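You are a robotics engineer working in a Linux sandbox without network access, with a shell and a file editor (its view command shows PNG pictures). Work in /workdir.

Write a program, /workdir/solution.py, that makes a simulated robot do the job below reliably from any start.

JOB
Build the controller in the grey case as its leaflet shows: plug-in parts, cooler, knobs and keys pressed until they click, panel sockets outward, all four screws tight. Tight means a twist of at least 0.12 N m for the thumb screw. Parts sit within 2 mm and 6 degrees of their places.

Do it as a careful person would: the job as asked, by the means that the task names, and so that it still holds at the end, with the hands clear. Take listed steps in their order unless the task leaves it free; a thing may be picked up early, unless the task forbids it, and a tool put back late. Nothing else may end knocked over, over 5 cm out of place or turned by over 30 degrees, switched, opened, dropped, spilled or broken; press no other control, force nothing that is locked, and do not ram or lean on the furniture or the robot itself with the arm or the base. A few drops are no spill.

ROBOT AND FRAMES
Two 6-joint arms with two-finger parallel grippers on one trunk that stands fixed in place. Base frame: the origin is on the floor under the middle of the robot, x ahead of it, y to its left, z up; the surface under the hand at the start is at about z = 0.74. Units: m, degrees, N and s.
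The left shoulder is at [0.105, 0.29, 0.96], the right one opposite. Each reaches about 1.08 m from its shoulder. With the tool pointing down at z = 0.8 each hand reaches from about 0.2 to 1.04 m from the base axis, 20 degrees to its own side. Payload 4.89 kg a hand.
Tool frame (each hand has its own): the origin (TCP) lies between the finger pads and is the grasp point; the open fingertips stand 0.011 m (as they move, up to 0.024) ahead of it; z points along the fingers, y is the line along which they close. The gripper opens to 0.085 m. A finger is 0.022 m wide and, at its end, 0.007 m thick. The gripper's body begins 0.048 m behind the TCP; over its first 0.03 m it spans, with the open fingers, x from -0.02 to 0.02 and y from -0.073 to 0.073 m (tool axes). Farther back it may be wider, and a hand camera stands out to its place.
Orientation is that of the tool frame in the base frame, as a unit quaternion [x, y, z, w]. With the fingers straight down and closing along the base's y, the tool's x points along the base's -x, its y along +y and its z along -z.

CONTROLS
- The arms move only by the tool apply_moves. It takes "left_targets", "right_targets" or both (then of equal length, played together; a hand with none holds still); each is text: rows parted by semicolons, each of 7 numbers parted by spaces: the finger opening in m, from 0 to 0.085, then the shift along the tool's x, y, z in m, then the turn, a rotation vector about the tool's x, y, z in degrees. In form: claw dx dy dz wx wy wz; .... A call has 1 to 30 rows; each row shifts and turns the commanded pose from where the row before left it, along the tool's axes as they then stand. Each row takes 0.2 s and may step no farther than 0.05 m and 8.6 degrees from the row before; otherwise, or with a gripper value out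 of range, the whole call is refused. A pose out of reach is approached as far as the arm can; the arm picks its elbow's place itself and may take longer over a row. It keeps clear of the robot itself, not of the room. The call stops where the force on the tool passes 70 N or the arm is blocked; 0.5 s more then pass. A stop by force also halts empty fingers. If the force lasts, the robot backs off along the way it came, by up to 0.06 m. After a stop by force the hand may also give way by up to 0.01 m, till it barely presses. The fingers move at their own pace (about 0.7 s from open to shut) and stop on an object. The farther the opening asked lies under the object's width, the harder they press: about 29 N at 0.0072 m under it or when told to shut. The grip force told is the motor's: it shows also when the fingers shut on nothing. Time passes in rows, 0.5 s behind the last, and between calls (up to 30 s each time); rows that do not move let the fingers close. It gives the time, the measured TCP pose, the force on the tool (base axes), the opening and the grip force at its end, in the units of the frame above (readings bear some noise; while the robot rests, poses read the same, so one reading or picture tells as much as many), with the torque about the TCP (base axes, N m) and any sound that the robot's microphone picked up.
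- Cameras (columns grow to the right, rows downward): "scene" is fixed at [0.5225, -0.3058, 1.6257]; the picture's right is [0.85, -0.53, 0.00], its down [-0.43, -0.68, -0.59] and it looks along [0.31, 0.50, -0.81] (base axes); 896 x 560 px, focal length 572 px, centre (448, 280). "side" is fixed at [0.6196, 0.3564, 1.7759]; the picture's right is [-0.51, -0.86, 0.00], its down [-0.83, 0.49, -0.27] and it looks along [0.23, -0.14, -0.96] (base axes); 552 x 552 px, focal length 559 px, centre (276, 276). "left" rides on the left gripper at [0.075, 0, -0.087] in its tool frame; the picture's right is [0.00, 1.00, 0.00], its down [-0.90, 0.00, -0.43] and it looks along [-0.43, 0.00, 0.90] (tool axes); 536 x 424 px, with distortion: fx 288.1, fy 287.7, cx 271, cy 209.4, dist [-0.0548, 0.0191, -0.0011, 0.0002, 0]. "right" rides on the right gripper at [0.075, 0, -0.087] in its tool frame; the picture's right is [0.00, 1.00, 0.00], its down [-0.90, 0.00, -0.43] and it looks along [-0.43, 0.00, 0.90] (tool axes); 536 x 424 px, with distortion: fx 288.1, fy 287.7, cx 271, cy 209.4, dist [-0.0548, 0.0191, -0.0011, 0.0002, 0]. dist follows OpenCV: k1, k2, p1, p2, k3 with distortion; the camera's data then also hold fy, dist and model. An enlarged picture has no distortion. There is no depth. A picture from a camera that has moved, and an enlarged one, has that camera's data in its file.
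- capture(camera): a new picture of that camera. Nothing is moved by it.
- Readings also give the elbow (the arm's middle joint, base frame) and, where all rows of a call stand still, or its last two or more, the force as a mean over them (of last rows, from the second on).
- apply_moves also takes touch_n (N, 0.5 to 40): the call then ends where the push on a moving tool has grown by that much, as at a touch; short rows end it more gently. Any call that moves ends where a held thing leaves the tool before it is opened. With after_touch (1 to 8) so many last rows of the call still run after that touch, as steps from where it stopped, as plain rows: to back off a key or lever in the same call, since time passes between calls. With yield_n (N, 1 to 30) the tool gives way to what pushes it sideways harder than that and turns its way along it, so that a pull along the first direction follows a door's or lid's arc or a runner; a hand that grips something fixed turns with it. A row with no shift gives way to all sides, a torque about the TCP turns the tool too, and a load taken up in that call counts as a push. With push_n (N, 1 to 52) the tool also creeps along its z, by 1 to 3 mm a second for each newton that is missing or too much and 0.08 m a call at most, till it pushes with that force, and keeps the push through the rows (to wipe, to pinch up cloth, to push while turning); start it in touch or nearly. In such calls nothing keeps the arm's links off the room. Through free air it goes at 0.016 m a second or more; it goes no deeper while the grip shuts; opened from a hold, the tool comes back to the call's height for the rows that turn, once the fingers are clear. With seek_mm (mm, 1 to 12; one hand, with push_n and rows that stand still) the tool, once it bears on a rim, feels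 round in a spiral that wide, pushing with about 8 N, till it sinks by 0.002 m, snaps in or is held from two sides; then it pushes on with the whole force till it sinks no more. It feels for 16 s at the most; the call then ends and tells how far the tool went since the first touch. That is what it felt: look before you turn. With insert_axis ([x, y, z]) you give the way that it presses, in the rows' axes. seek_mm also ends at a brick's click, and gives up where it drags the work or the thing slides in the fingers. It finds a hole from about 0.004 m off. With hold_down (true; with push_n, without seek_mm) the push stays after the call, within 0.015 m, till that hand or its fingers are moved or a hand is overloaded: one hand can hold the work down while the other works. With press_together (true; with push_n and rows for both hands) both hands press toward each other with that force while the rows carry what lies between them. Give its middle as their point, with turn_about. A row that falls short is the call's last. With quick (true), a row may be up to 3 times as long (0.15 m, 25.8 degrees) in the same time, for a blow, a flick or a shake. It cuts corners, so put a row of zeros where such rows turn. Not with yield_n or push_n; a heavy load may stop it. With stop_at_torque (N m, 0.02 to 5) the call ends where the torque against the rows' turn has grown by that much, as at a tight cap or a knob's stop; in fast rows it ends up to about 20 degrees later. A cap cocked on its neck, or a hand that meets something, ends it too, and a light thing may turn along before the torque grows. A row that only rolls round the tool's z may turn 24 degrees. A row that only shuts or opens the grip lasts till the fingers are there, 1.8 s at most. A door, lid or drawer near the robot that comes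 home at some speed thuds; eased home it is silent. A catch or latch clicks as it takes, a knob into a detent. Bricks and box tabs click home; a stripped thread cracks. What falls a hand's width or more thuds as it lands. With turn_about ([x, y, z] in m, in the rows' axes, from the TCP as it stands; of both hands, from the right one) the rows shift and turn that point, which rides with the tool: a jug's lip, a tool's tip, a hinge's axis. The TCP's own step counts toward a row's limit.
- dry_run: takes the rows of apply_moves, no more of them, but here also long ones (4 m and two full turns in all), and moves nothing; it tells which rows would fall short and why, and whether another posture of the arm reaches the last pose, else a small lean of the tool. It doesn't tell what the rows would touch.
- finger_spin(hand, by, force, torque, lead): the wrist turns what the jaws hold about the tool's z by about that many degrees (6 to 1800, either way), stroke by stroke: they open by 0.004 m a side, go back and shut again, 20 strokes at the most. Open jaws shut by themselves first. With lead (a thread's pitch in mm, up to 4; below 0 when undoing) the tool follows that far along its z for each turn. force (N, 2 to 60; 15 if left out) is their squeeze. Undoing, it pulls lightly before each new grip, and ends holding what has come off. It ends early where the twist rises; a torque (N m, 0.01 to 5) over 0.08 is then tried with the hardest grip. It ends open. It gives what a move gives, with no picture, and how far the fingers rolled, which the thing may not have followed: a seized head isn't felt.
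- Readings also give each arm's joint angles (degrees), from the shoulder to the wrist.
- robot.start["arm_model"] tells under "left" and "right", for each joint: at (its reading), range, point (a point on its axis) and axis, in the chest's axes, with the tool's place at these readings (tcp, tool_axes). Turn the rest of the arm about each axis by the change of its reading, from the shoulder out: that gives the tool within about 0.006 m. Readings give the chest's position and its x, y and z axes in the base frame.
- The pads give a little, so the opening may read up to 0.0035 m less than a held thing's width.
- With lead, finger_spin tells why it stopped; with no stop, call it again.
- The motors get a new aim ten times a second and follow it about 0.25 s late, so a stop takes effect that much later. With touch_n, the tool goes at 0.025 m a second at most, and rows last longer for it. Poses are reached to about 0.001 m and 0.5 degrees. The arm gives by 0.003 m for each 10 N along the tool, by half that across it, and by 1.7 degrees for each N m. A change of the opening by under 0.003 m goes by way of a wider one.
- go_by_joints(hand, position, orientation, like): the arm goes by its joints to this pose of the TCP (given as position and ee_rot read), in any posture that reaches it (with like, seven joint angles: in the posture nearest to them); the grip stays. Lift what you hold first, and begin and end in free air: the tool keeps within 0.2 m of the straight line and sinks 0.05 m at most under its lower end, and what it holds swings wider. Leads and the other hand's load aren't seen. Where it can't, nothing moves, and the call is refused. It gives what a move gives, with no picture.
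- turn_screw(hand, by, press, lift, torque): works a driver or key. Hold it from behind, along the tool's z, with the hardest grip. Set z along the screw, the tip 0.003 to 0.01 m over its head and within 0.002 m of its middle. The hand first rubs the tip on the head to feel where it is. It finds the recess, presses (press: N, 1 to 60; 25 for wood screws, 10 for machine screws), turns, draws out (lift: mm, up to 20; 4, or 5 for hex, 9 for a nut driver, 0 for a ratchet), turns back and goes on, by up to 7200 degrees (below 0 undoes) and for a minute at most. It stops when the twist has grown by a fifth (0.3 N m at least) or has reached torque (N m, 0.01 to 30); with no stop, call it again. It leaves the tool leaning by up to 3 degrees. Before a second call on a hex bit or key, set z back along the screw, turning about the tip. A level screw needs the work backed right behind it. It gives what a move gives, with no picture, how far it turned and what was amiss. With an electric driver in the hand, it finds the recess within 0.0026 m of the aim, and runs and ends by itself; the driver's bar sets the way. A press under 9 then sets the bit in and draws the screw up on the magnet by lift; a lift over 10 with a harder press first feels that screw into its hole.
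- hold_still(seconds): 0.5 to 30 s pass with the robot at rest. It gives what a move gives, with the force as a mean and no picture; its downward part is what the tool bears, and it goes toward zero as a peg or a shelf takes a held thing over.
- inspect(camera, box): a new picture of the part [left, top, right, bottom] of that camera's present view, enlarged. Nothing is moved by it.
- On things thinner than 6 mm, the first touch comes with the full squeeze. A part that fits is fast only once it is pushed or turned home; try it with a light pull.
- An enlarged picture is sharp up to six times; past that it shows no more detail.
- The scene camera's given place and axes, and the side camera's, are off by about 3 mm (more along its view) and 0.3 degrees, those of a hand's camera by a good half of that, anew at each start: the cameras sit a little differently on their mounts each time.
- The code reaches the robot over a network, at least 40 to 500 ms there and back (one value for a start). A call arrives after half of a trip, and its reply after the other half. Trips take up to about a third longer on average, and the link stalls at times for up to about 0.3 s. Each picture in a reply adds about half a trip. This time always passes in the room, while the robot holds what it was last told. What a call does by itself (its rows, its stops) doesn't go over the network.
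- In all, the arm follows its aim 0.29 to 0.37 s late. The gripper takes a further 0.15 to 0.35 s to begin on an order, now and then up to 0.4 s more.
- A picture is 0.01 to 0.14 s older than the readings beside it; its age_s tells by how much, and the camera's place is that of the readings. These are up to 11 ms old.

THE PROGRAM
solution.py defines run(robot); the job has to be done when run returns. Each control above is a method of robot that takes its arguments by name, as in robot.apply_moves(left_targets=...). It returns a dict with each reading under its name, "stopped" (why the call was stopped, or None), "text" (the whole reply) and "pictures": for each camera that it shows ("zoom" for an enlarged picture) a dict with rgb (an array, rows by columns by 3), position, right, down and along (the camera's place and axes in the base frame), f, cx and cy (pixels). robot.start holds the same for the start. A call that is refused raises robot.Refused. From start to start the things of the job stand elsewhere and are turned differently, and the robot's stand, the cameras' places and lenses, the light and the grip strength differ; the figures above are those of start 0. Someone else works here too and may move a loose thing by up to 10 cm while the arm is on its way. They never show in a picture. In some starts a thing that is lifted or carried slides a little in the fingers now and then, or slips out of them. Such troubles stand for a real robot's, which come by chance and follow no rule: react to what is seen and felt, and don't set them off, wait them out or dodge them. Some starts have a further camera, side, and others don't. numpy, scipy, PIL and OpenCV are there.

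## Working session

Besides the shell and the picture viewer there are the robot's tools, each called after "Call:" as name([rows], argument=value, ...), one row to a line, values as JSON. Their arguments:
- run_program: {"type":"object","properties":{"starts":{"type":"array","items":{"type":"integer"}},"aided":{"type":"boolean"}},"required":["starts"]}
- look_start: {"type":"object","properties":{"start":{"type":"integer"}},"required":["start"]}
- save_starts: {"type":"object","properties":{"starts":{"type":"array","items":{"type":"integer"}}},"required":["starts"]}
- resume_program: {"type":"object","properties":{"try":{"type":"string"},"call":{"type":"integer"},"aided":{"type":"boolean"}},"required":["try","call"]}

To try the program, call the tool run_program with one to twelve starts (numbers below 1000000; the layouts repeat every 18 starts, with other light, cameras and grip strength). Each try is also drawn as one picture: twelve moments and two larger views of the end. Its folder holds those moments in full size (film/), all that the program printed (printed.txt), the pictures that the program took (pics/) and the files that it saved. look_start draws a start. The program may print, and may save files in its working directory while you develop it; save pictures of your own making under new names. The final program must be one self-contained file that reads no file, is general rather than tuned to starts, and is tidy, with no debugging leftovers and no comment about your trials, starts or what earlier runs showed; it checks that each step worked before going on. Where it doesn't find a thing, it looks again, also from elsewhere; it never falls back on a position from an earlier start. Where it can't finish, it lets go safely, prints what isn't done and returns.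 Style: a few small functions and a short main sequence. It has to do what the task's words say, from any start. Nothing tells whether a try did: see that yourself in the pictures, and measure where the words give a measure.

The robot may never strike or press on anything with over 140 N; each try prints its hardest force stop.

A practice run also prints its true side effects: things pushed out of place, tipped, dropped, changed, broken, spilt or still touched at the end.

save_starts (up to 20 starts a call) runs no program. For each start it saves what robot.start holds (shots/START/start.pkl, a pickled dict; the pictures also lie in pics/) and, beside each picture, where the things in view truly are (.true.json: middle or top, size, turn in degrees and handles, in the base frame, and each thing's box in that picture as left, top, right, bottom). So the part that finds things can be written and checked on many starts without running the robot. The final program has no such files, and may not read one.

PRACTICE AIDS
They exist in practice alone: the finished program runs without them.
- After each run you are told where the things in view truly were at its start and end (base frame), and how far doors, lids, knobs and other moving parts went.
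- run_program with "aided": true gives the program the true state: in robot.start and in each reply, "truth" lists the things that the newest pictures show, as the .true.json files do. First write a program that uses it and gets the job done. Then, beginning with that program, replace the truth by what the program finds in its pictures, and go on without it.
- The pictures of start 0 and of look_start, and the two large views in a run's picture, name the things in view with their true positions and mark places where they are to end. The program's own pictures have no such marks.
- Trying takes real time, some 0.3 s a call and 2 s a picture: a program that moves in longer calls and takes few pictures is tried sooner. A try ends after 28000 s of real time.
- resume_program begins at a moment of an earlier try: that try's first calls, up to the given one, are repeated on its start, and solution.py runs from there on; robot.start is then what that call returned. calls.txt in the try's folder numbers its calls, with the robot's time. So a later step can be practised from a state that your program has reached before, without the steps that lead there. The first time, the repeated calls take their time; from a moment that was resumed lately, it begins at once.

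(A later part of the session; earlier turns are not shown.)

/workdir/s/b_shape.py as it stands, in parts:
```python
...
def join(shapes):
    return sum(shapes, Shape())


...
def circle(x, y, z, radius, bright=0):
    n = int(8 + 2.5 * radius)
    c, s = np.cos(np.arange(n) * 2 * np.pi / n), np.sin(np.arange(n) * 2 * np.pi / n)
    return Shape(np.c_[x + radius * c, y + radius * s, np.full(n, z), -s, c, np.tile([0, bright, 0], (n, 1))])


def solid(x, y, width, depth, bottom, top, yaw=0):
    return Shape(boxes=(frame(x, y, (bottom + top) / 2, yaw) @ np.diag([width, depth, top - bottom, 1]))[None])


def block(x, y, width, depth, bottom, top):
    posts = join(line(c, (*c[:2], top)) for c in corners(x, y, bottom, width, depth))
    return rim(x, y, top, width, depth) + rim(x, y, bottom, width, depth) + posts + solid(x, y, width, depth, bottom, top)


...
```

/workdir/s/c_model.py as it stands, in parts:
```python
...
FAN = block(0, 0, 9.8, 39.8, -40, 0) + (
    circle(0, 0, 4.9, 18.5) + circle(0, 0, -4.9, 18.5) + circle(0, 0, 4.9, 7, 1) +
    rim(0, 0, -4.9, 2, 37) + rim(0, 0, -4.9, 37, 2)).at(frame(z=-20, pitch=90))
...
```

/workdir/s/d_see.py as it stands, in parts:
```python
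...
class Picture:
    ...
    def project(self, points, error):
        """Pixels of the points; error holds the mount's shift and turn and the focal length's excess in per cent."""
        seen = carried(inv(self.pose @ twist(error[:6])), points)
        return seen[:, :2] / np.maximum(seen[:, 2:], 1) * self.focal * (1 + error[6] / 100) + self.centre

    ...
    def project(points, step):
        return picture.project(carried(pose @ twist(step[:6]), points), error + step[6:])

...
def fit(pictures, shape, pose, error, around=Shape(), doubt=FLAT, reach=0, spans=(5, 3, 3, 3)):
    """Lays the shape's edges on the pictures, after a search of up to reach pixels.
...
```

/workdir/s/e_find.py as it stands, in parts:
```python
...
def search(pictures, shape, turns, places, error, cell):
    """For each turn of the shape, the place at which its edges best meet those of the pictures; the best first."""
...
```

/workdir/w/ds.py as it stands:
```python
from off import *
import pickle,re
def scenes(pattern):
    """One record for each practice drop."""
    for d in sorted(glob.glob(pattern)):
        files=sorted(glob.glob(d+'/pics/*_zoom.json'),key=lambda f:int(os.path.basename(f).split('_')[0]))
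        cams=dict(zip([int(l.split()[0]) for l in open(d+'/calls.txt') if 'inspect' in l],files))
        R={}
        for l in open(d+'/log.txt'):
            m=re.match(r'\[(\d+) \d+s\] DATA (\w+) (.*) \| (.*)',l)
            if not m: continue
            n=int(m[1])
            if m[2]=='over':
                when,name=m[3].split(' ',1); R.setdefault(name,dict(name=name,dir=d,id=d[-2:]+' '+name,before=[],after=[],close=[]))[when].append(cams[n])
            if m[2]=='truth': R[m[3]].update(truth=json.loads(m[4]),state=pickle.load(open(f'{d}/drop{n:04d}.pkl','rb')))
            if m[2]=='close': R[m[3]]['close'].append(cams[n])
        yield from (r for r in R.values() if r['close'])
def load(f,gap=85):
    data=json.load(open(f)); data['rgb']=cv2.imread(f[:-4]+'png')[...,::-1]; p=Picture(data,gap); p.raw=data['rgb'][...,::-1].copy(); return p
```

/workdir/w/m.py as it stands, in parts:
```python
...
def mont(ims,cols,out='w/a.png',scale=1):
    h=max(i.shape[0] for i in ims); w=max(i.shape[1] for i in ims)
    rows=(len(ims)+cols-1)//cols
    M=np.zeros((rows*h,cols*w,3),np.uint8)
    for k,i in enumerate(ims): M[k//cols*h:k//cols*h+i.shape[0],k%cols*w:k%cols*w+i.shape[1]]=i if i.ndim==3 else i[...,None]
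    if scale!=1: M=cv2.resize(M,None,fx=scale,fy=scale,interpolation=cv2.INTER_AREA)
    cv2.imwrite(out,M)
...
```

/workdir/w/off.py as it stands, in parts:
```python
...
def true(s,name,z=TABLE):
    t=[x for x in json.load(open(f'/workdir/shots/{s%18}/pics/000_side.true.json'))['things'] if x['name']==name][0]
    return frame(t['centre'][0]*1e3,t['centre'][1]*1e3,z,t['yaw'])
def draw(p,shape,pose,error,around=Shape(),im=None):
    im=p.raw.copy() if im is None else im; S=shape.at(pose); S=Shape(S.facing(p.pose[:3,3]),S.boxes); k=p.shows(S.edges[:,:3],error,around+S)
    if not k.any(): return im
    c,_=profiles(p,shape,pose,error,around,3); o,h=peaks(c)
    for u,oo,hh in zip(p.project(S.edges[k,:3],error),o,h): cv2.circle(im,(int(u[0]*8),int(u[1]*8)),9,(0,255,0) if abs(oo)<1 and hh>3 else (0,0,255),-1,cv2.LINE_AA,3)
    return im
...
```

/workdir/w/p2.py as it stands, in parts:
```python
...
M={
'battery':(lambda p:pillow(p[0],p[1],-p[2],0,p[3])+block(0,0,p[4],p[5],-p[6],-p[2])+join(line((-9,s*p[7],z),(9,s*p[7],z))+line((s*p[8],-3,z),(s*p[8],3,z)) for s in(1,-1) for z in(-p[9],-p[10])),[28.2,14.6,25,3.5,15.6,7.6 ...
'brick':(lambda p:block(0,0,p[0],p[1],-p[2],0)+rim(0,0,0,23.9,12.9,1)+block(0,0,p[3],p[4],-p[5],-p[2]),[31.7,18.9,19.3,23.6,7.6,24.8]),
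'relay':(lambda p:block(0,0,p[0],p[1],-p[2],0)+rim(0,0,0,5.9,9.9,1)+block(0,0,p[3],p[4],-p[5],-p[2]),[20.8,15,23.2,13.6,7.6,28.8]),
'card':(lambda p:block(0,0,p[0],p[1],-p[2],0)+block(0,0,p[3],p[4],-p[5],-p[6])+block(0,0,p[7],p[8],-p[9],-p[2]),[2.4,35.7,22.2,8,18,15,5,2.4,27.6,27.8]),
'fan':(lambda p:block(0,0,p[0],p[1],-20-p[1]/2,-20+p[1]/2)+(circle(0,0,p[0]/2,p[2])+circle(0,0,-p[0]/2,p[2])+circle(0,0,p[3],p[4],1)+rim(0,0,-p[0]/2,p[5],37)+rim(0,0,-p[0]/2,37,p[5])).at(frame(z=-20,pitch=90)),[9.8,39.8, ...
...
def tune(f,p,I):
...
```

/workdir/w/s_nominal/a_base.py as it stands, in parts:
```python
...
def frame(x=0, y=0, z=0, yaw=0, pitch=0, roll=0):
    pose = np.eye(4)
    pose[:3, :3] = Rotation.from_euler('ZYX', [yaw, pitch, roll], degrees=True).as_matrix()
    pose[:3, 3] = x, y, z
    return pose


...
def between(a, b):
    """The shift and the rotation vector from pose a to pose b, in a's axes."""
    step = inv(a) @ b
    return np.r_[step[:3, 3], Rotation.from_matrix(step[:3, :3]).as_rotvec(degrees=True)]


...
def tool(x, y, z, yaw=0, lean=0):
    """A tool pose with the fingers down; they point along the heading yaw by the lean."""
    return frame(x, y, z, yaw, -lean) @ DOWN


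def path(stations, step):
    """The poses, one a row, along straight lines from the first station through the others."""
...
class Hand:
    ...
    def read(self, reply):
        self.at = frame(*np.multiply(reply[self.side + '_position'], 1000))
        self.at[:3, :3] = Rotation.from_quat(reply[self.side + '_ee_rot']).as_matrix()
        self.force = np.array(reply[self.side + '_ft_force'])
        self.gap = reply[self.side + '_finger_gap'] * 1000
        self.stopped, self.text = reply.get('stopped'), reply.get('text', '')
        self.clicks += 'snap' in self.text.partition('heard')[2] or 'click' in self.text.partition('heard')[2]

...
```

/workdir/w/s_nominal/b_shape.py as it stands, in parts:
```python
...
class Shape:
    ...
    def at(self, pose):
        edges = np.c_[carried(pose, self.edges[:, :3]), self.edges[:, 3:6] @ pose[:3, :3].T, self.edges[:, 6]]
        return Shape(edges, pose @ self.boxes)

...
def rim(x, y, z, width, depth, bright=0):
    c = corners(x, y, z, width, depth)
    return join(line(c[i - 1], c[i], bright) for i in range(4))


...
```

View /workdir/w/a.png

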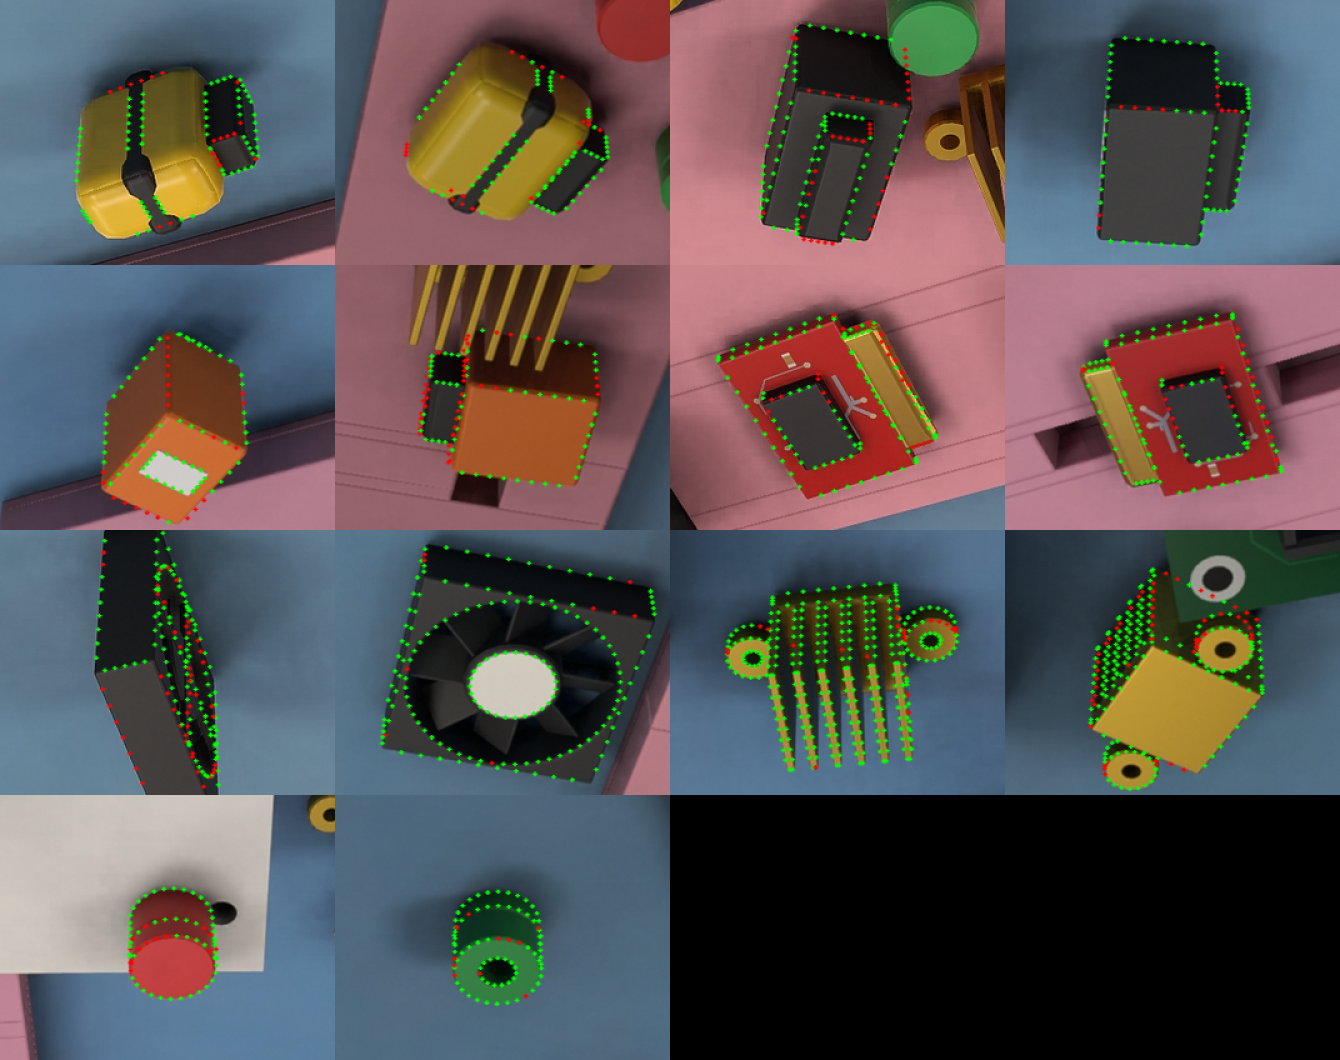

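```bash
cd /workdir; python3 - <<'E'
s=open('w/p2.py').read()
open('w/p2lib.py','w').write(s[:s.index('ims=[]\nfor key')])
E
cat > w/p3.py <<'E'
from p2lib import *
R={r['id']:r for r in scenes('w/keep/021/*')}
ims=[]
def inst(k,T=None): r=R[k]; return [[load(f) for f in r['close']],pickle.load(open(f"w/loc/{k}.pkl",'rb')) if T is None else T,r['state']['error']]
for k in '37','44','51','39':
    f,p=M['black panel']; I=[inst(k+' black panel')]; p,sh=tune(f,p,I); p,sh=tune(f,p,I); print(k,np.round(p,2),np.round(sh,2),I[0][1][2,2].round(2))
    if k=='37': ims.append(draw(I[0][0][2],f(p),*I[0][1:]))
def home(k,n): th=R[k]['state']['things']; return th[th[n][0]][1]@th[n][1]
f,p=M['blue panel']; I=[inst(k,home(k,'blue panel')) for k in('37 black panel','44 black panel','40 black panel')]; p,sh=tune(f,p,I); p,sh=tune(f,p,I); print(np.round(p,2),sh); ims.append(draw(I[0][0][2],f(p),*I[0][1:]))
f,p=M['screw']; I=[inst(k) for k in('37 screw 1','37 screw 2','40 screw 2','40 screw 3','47 screw 2','51 screw 1','51 screw 2','44 screw 1')]; p,sh=tune(f,p,I); print(np.round(p,2),np.round(sh,2))
for a in (0,1),(2,4):
  ims.append(np.vstack([np.hstack([draw(I[i][0][v],f(p),*I[i][1:])[106:318,134:402] for v in(1,3)]) for i in a]))
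mont(ims,2,'w/a.png',1.25)
E
python3 w/p3.py
```

```text
37 [186.86 -45.    45.    30.    12.     5.7   26.     8.    21.  ] [0.82] -0.0
44 [186.55 -45.    45.    30.    12.     5.7   26.     8.    21.  ] [0.86] -0.0
51 [186.43 -45.08  45.1   29.86  11.32   6.43  24.59   6.33  19.66] [0.82] 0.95
39 [186.25 -45.2   44.92  29.89  10.7    6.41  24.64   6.64  22.82] [0.82] -0.97
[186.11 -54.9  -24.82  16.07   9.26   6.29  10.48   5.99  18.01  25.1   55.21] [np.float64(0.8491803278688524), np.float64(0.7718191377497371), np.float64(0.7919389978213508)]
[ 7.72 11.44  1.56 20.06] [0.65 0.48 0.52 0.48 0.62 0.62 0.42 0.55]
```

View /workdir/w/a.png

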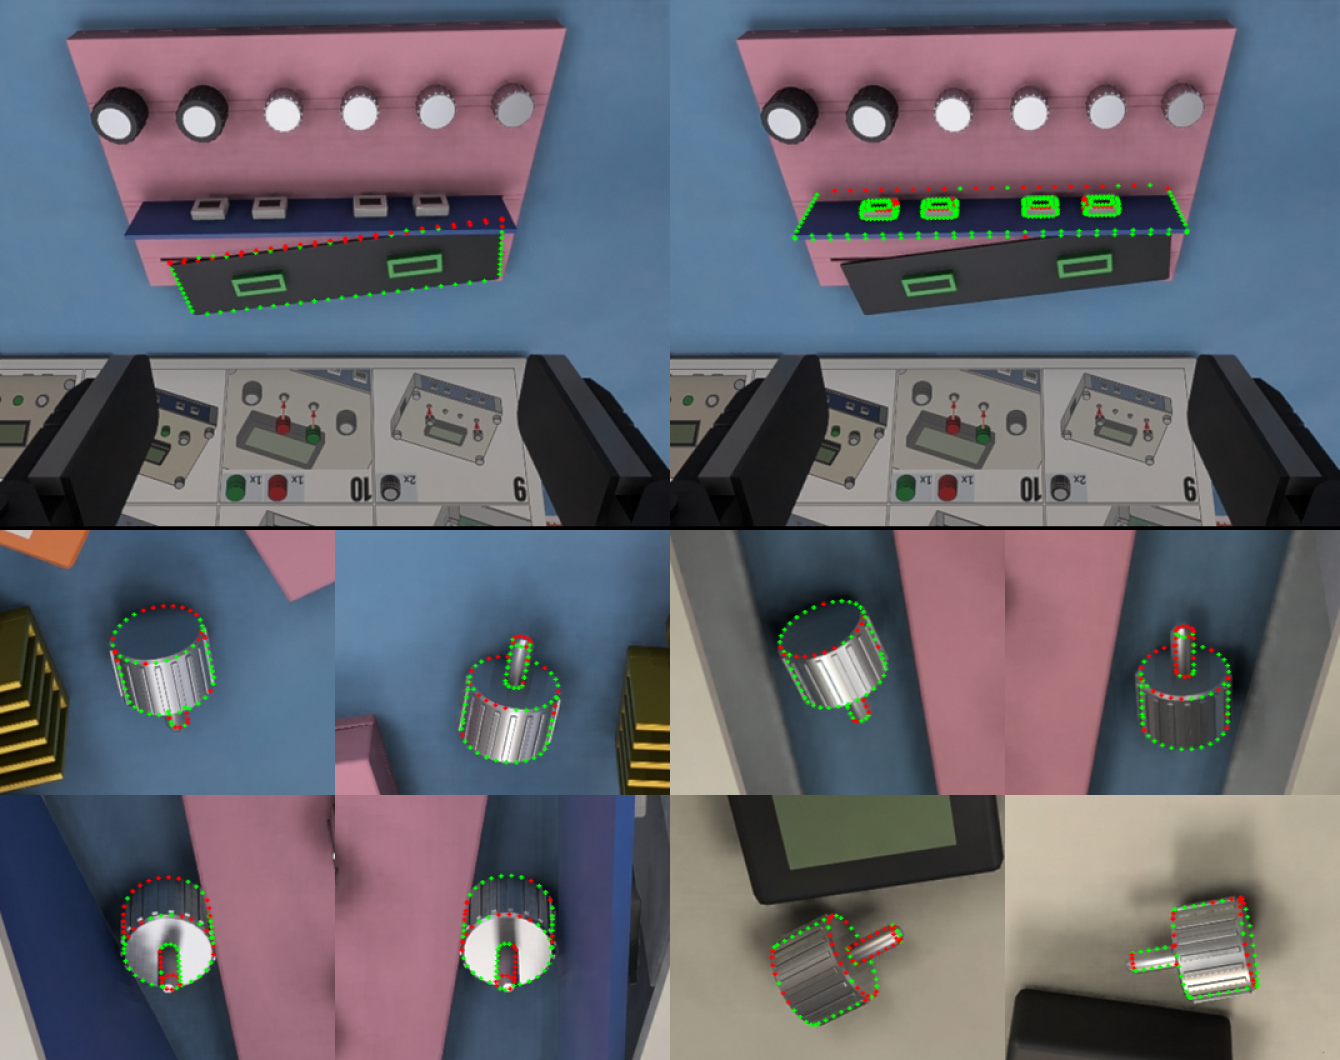

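```bash
cd /workdir; python3 - <<'E'
import json,glob,numpy as np
for s in (0,5,9,13):
    T=json.load(open(f'shots/{s}/pics/000_side.true.json'))['things']
    for t in T:
        if any(k in t['name'] for k in('stand','leaflet','rest','block','main board','cover','tray','holder')) : print(s,t['name'],t['centre'],t['size'],t.get('yaw'),t.get('foot_top_z'))
print([t['name'] for t in T])
E
python3 - <<'E'
import glob,re,numpy as np,collections
D=collections.defaultdict(list)
for f in glob.glob('/workdir/w/keep/0[12][189]/*/log.txt'):
    cur=None
    for l in open(f):
        m=re.search(r'== place (.*)',l)
        if m: cur=m[1].rstrip(' 1234')
        m=re.search(r'\] (light|top|spin|seek|hard \d+) \[(.*?)\] ?(\d*)',l)
        if m: D[cur,m[1]].append((float(m[2].split()[2]),int(m[3] or 0)))
for k,v in D.items():
    v=np.array(v); print(k,len(v),np.percentile(v[:,0],[0,10,50,90,100]).round(1),'snap',int((v[:,1]>0).sum()))
E
python3 - <<'E'
import sys; sys.path.insert(0,'/workdir/w')
from ds import *
R={r['id']:r for r in scenes('w/keep/021/4[24]')}
ims=[cv2.imread(f[:-4]+'png') for f in R['42 red key']['before']]
mont(ims,2,'w/a.png',1.25)
E
```

```text
0 main board [0.671, 0.461, 0.78] [0.164, 0.104, 0.053] -91.0 [0.754, 0.807]
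0 controller cover [0.704, -0.098, 0.764] [0.2, 0.148, 0.02] -79.0 [0.754, 0.774]
5 main board [0.707, 0.425, 0.78] [0.164, 0.104, 0.053] -81.0 [0.754, 0.807]
5 controller cover [0.688, -0.105, 0.764] [0.2, 0.148, 0.02] -96.0 [0.754, 0.774]
9 main board [0.668, 0.39, 0.78] [0.164, 0.104, 0.053] -79.0 [0.754, 0.807]
9 controller cover [0.696, -0.117, 0.764] [0.2, 0.148, 0.02] -105.0 [0.754, 0.774]
13 main board [0.646, 0.463, 0.78] [0.164, 0.104, 0.053] -94.0 [0.754, 0.807]
13 controller cover [0.704, -0.104, 0.764] [0.2, 0.148, 0.02] -78.0 [0.754, 0.774]
['controller case', 'main board', 'case fan', 'input panel', 'output panel', 'controller cover', 'plug-in relay', 'power brick', 'radio card', 'input card', 'backup battery', 'processor cooler', 'key cap', 'key cap', 'thumb screw', 'thumb screw']
('board', 'light') 22 [-10.   -8.6  -0.6  -0.3  -0.2] snap 0
('battery', 'light') 17 [-6.8 -6.5 -3.4 -1.1 -0.6] snap 7
('battery', 'seek') 2 [-5.6 -5.2 -3.8 -2.4 -2. ] snap 2
('power brick', 'light') 15 [-7.  -5.2 -3.3 -1.5 -0.8] snap 5
('relay', 'light') 16 [-5.3 -4.  -3.6 -1.4 -1. ] snap 3
('red card', 'light') 16 [-3.5 -2.8 -1.  -0.6 -0.5] snap 13
('blue card', 'light') 14 [-3.5 -2.  -1.2 -0.8 -0.7] snap 10
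('fan', 'light') 15 [-21.8  -5.9  -1.   -0.8  -0.7] snap 0
('cooler', 'light') 11 [-7.3 -1.2 -1.1 -0.6  9.3] snap 6
('black panel', 'light') 13 [-6.1 -3.4 -0.9 -0.7 -0.7] snap 0
('board', 'seek') 6 [-1.1 -0.8 -0.3  0.   0. ] snap 0
('power brick', 'seek') 1 [-4.1 -4.1 -4.1 -4.1 -4.1] snap 1
('black panel', 'seek') 2 [-5.9 -5.7 -4.8 -4.  -3.8] snap 0
('power brick', 'hard 15') 6 [-1.  -1.  -1.  -0.7 -0.6] snap 6
('relay', 'hard 15') 10 [-1.4 -1.3 -1.1 -0.9 -0.9] snap 10
('blue panel', 'light') 12 [-1.3 -1.2 -1.1 -0.8 -0.8] snap 0
('cover', 'light') 17 [-7.2 -5.3  0.4  0.8  1.9] snap 0
('screw', 'light') 34 [-5.9 -4.6 -4.2 -3.9 -3.5] snap 0
('screw', 'spin') 91 [-5.3 -3.6 -2.2 -0.7  0.4] snap 0
('left knob', 'light') 6 [0.  0.  0.2 0.8 1.4] snap 2
('right knob', 'light') 7 [-0.1 -0.1  0.3  1.1  1.2] snap 2
('red key', 'light') 5 [-0.4 -0.4 -0.1  0.1  0.2] snap 2
('green key', 'light') 5 [-0.2 -0.2 -0.1  0.7  1.1] snap 1
('cooler', 'seek') 1 [-1.1 -1.1 -1.1 -1.1 -1.1] snap 1
('battery', 'hard 15') 6 [-1.  -1.  -0.9 -0.8 -0.7] snap 6
('fan', 'seek') 2 [-15.4 -14.4 -10.6  -6.8  -5.8] snap 0
('cover', 'seek') 3 [-5.7 -4.4  0.9  1.1  1.1] snap 0
('cooler', 'hard 15') 1 [9.3 9.3 9.3 9.3 9.3] snap 0
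('cooler', 'hard 20') 1 [9.3 9.3 9.3 9.3 9.3] snap 0
('cooler', 'top') 1 [17.8 17.8 17.8 17.8 17.8] snap 0
('red card', 'top') 1 [3.8 3.8 3.8 3.8 3.8] snap 0
('blue card', 'top') 2 [3.6 3.7 3.8 3.8 3.9] snap 0
('fan', 'top') 3 [-0.2 -0.2 -0.2 -0.2 -0.2] snap 0
('relay', 'top') 1 [-0.1 -0.1 -0.1 -0.1 -0.1] snap 0
('blue card', 'hard 15') 1 [-0.9 -0.9 -0.9 -0.9 -0.9] snap 1
('right knob', 'hard 15') 2 [1.1 1.1 1.2 1.2 1.2] snap 0
('right knob', 'hard 20') 2 [1.1 1.7 4.1 6.6 7.2] snap 0
('right knob', 'top') 2 [2.6 2.6 2.7 2.7 2.7] snap 0
('left knob', 'hard 15') 1 [1.4 1.4 1.4 1.4 1.4] snap 0
('left knob', 'hard 20') 1 [7.3 7.3 7.3 7.3 7.3] snap 0
('left knob', 'top') 1 [2.4 2.4 2.4 2.4 2.4] snap 0
('green key', 'hard 15') 1 [2.6 2.6 2.6 2.6 2.6] snap 0
('green key', 'hard 20') 1 [6.5 6.5 6.5 6.5 6.5] snap 0
('green key', 'top') 1 [1.7 1.7 1.7 1.7 1.7] snap 0
```

View /workdir/w/a.png

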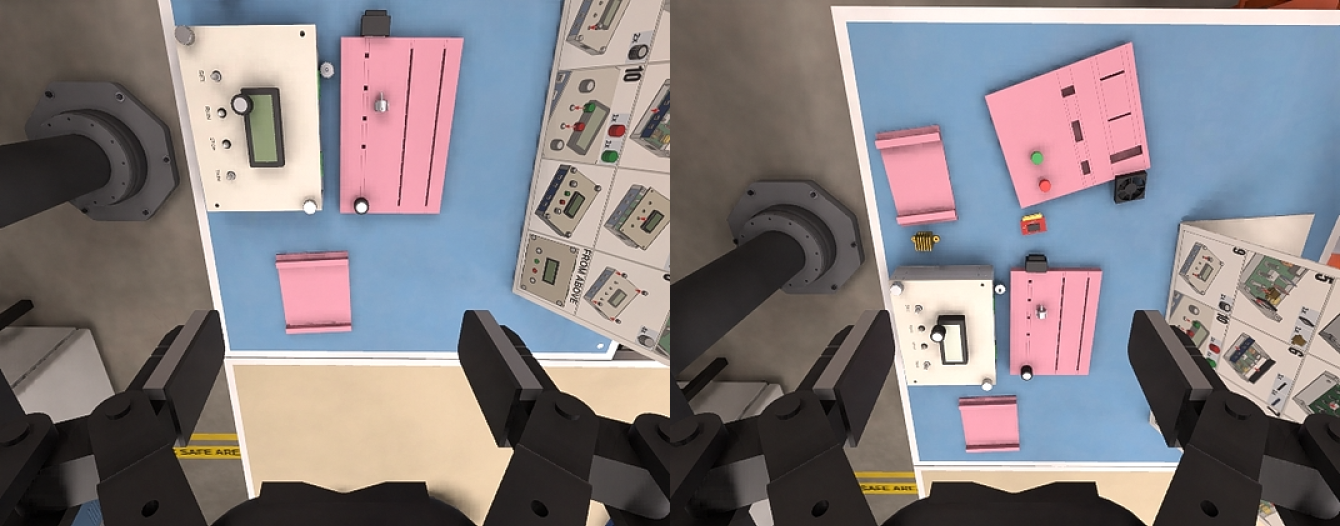

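```bash
cd /workdir; for f in $(grep -l "\] top \[" w/keep/0[12][189]/*/log.txt); do awk '/== place/{n=$0} /\] top \[/{print FILENAME, n, $0}' $f; done | cut -c1-160 | grep -E 'knob|key'; f=$(grep -l "\] top \[" w/keep/0[12][189]/*/log.txt | tail -1)
```

```text
w/keep/021/40/log.txt [609 1003s] == place left knob [635 1046s] top [ 0.38 -0.37  2.4   0.16  0.   -0.24] 0
w/keep/021/40/log.txt [654 1071s] == place right knob [679 1112s] top [ 1.51  0.24  2.6  -0.08 -0.08  0.32] 0
w/keep/021/40/log.txt [712 1156s] == place green key [742 1203s] top [ 0.29  0.66  1.7  -0.23 -0.46  0.25] 0
w/keep/021/51/log.txt [626 1073s] == place right knob [645 1108s] top [-0.02  0.91  2.7   0.08 -0.08  0.04] 0
```

```bash
cd /workdir; cat > w/p4.py <<'E'
from p2lib import *
R={r['id']:r for r in scenes('w/keep/021/*')}
def home(k,n): th=R[k]['state']['things']; return th[th[n][0]][1]@th[n][1]
ims=[]
for k in [k for k in R if 'card' in k][:8]:
    r=R[k]; P=[load(f) for f in r['close']]; T=home(k,'fan'); e=r['state']['error']
    o=[fit(P,FAN,T@frame(yaw=y),e,doubt=[2,2,1,1,1,2],spans=(7,5,3,3)) for y in(0,180)]
    print(k,[round(x[2],2) for x in o])
    if max(x[2] for x in o)>.4 and len(ims)<2: ims.append(np.hstack([draw(P[v],FAN,o[0][0],e)[::2,::2] for v in(1,3)]))
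def stand(p): return rim(p[5],p[6],0,p[0],p[1])+join(block(p[5]+s*(p[0]-p[2])/2,p[6],p[2],p[1],p[4],p[3]) for s in(1,-1))+solid(p[5],p[6],p[0],p[1],0,p[4])
for n,tn,p in(('board','main board',[114,76,12,14,4,0,0]),('cover','controller cover',[98,84,12,14,4,0,0])):
    I=[]
    for k in('42 red key','37 red key','39 red key'):
        I.append([[load(f) for f in R[k]['before']],true(int(k[:2]),tn),R[k]['state']['error']])
    T0=[i[1] for i in I]; q=np.array(p,float)
    q,sh=tune(lambda q:stand(np.r_[q,0,0]),q[:5],I); print(n,q,sh,[between(a,i[1])[[0,1,2,5]] for a,i in zip(T0,I)])
    P,T,e=I[0]; p0=min(P,key=lambda p:abs(p.tool[1,3]-T[1,3])); im=cv2.resize(p0.raw,None,fx=3,fy=3,interpolation=cv2.INTER_CUBIC); S=stand(np.r_[q,0,0]).at(T)
    U=p0.project(S.edges[:,:3],e)*3+1
    for u in U: cv2.circle(im,(int(u[0]),int(u[1])),1,(0,255,0),-1)
    c=U.mean(0).astype(int); ims.append(im[max(c[1]-160,0):c[1]+160,max(c[0]-268,0):c[0]+268])
mont(ims,2,'w/a.png')
E
python3 w/p4.py
```

```text
36 red card [np.float64(0.51), np.float64(0.48)]
36 blue card [np.float64(0.51), np.float64(0.45)]
37 red card [np.float64(0.37), np.float64(0.36)]
38 blue card [0, 0]
39 blue card [0, 0]
40 red card [np.float64(0.51), np.float64(0.47)]
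40 blue card [np.float64(0.52), np.float64(0.52)]
41 red card [0, 0]
board [111.39  81.83   9.21   9.9    8.77] [np.float64(0.9615384615384616), np.float64(0.9767441860465116), np.float64(0.9791666666666666)] [array([-2.43,  1.16, 11.09,  0.38]), array([-0.08, -1.42, 10.78, -2.61]), array([ 1.51,  1.2 , 11.91,  0.6 ])]
cover [112.27  85.68   6.07  -0.51  -0.51] [np.float64(0.6764705882352942), np.float64(0.7220447284345048), np.float64(0.5987261146496815)] [array([-13.71,   9.75,  24.46,   0.28]), array([-10.68,  14.97,  21.52,   4.56]), array([-10.33,  -7.31,  27.11,   0.74])]
```

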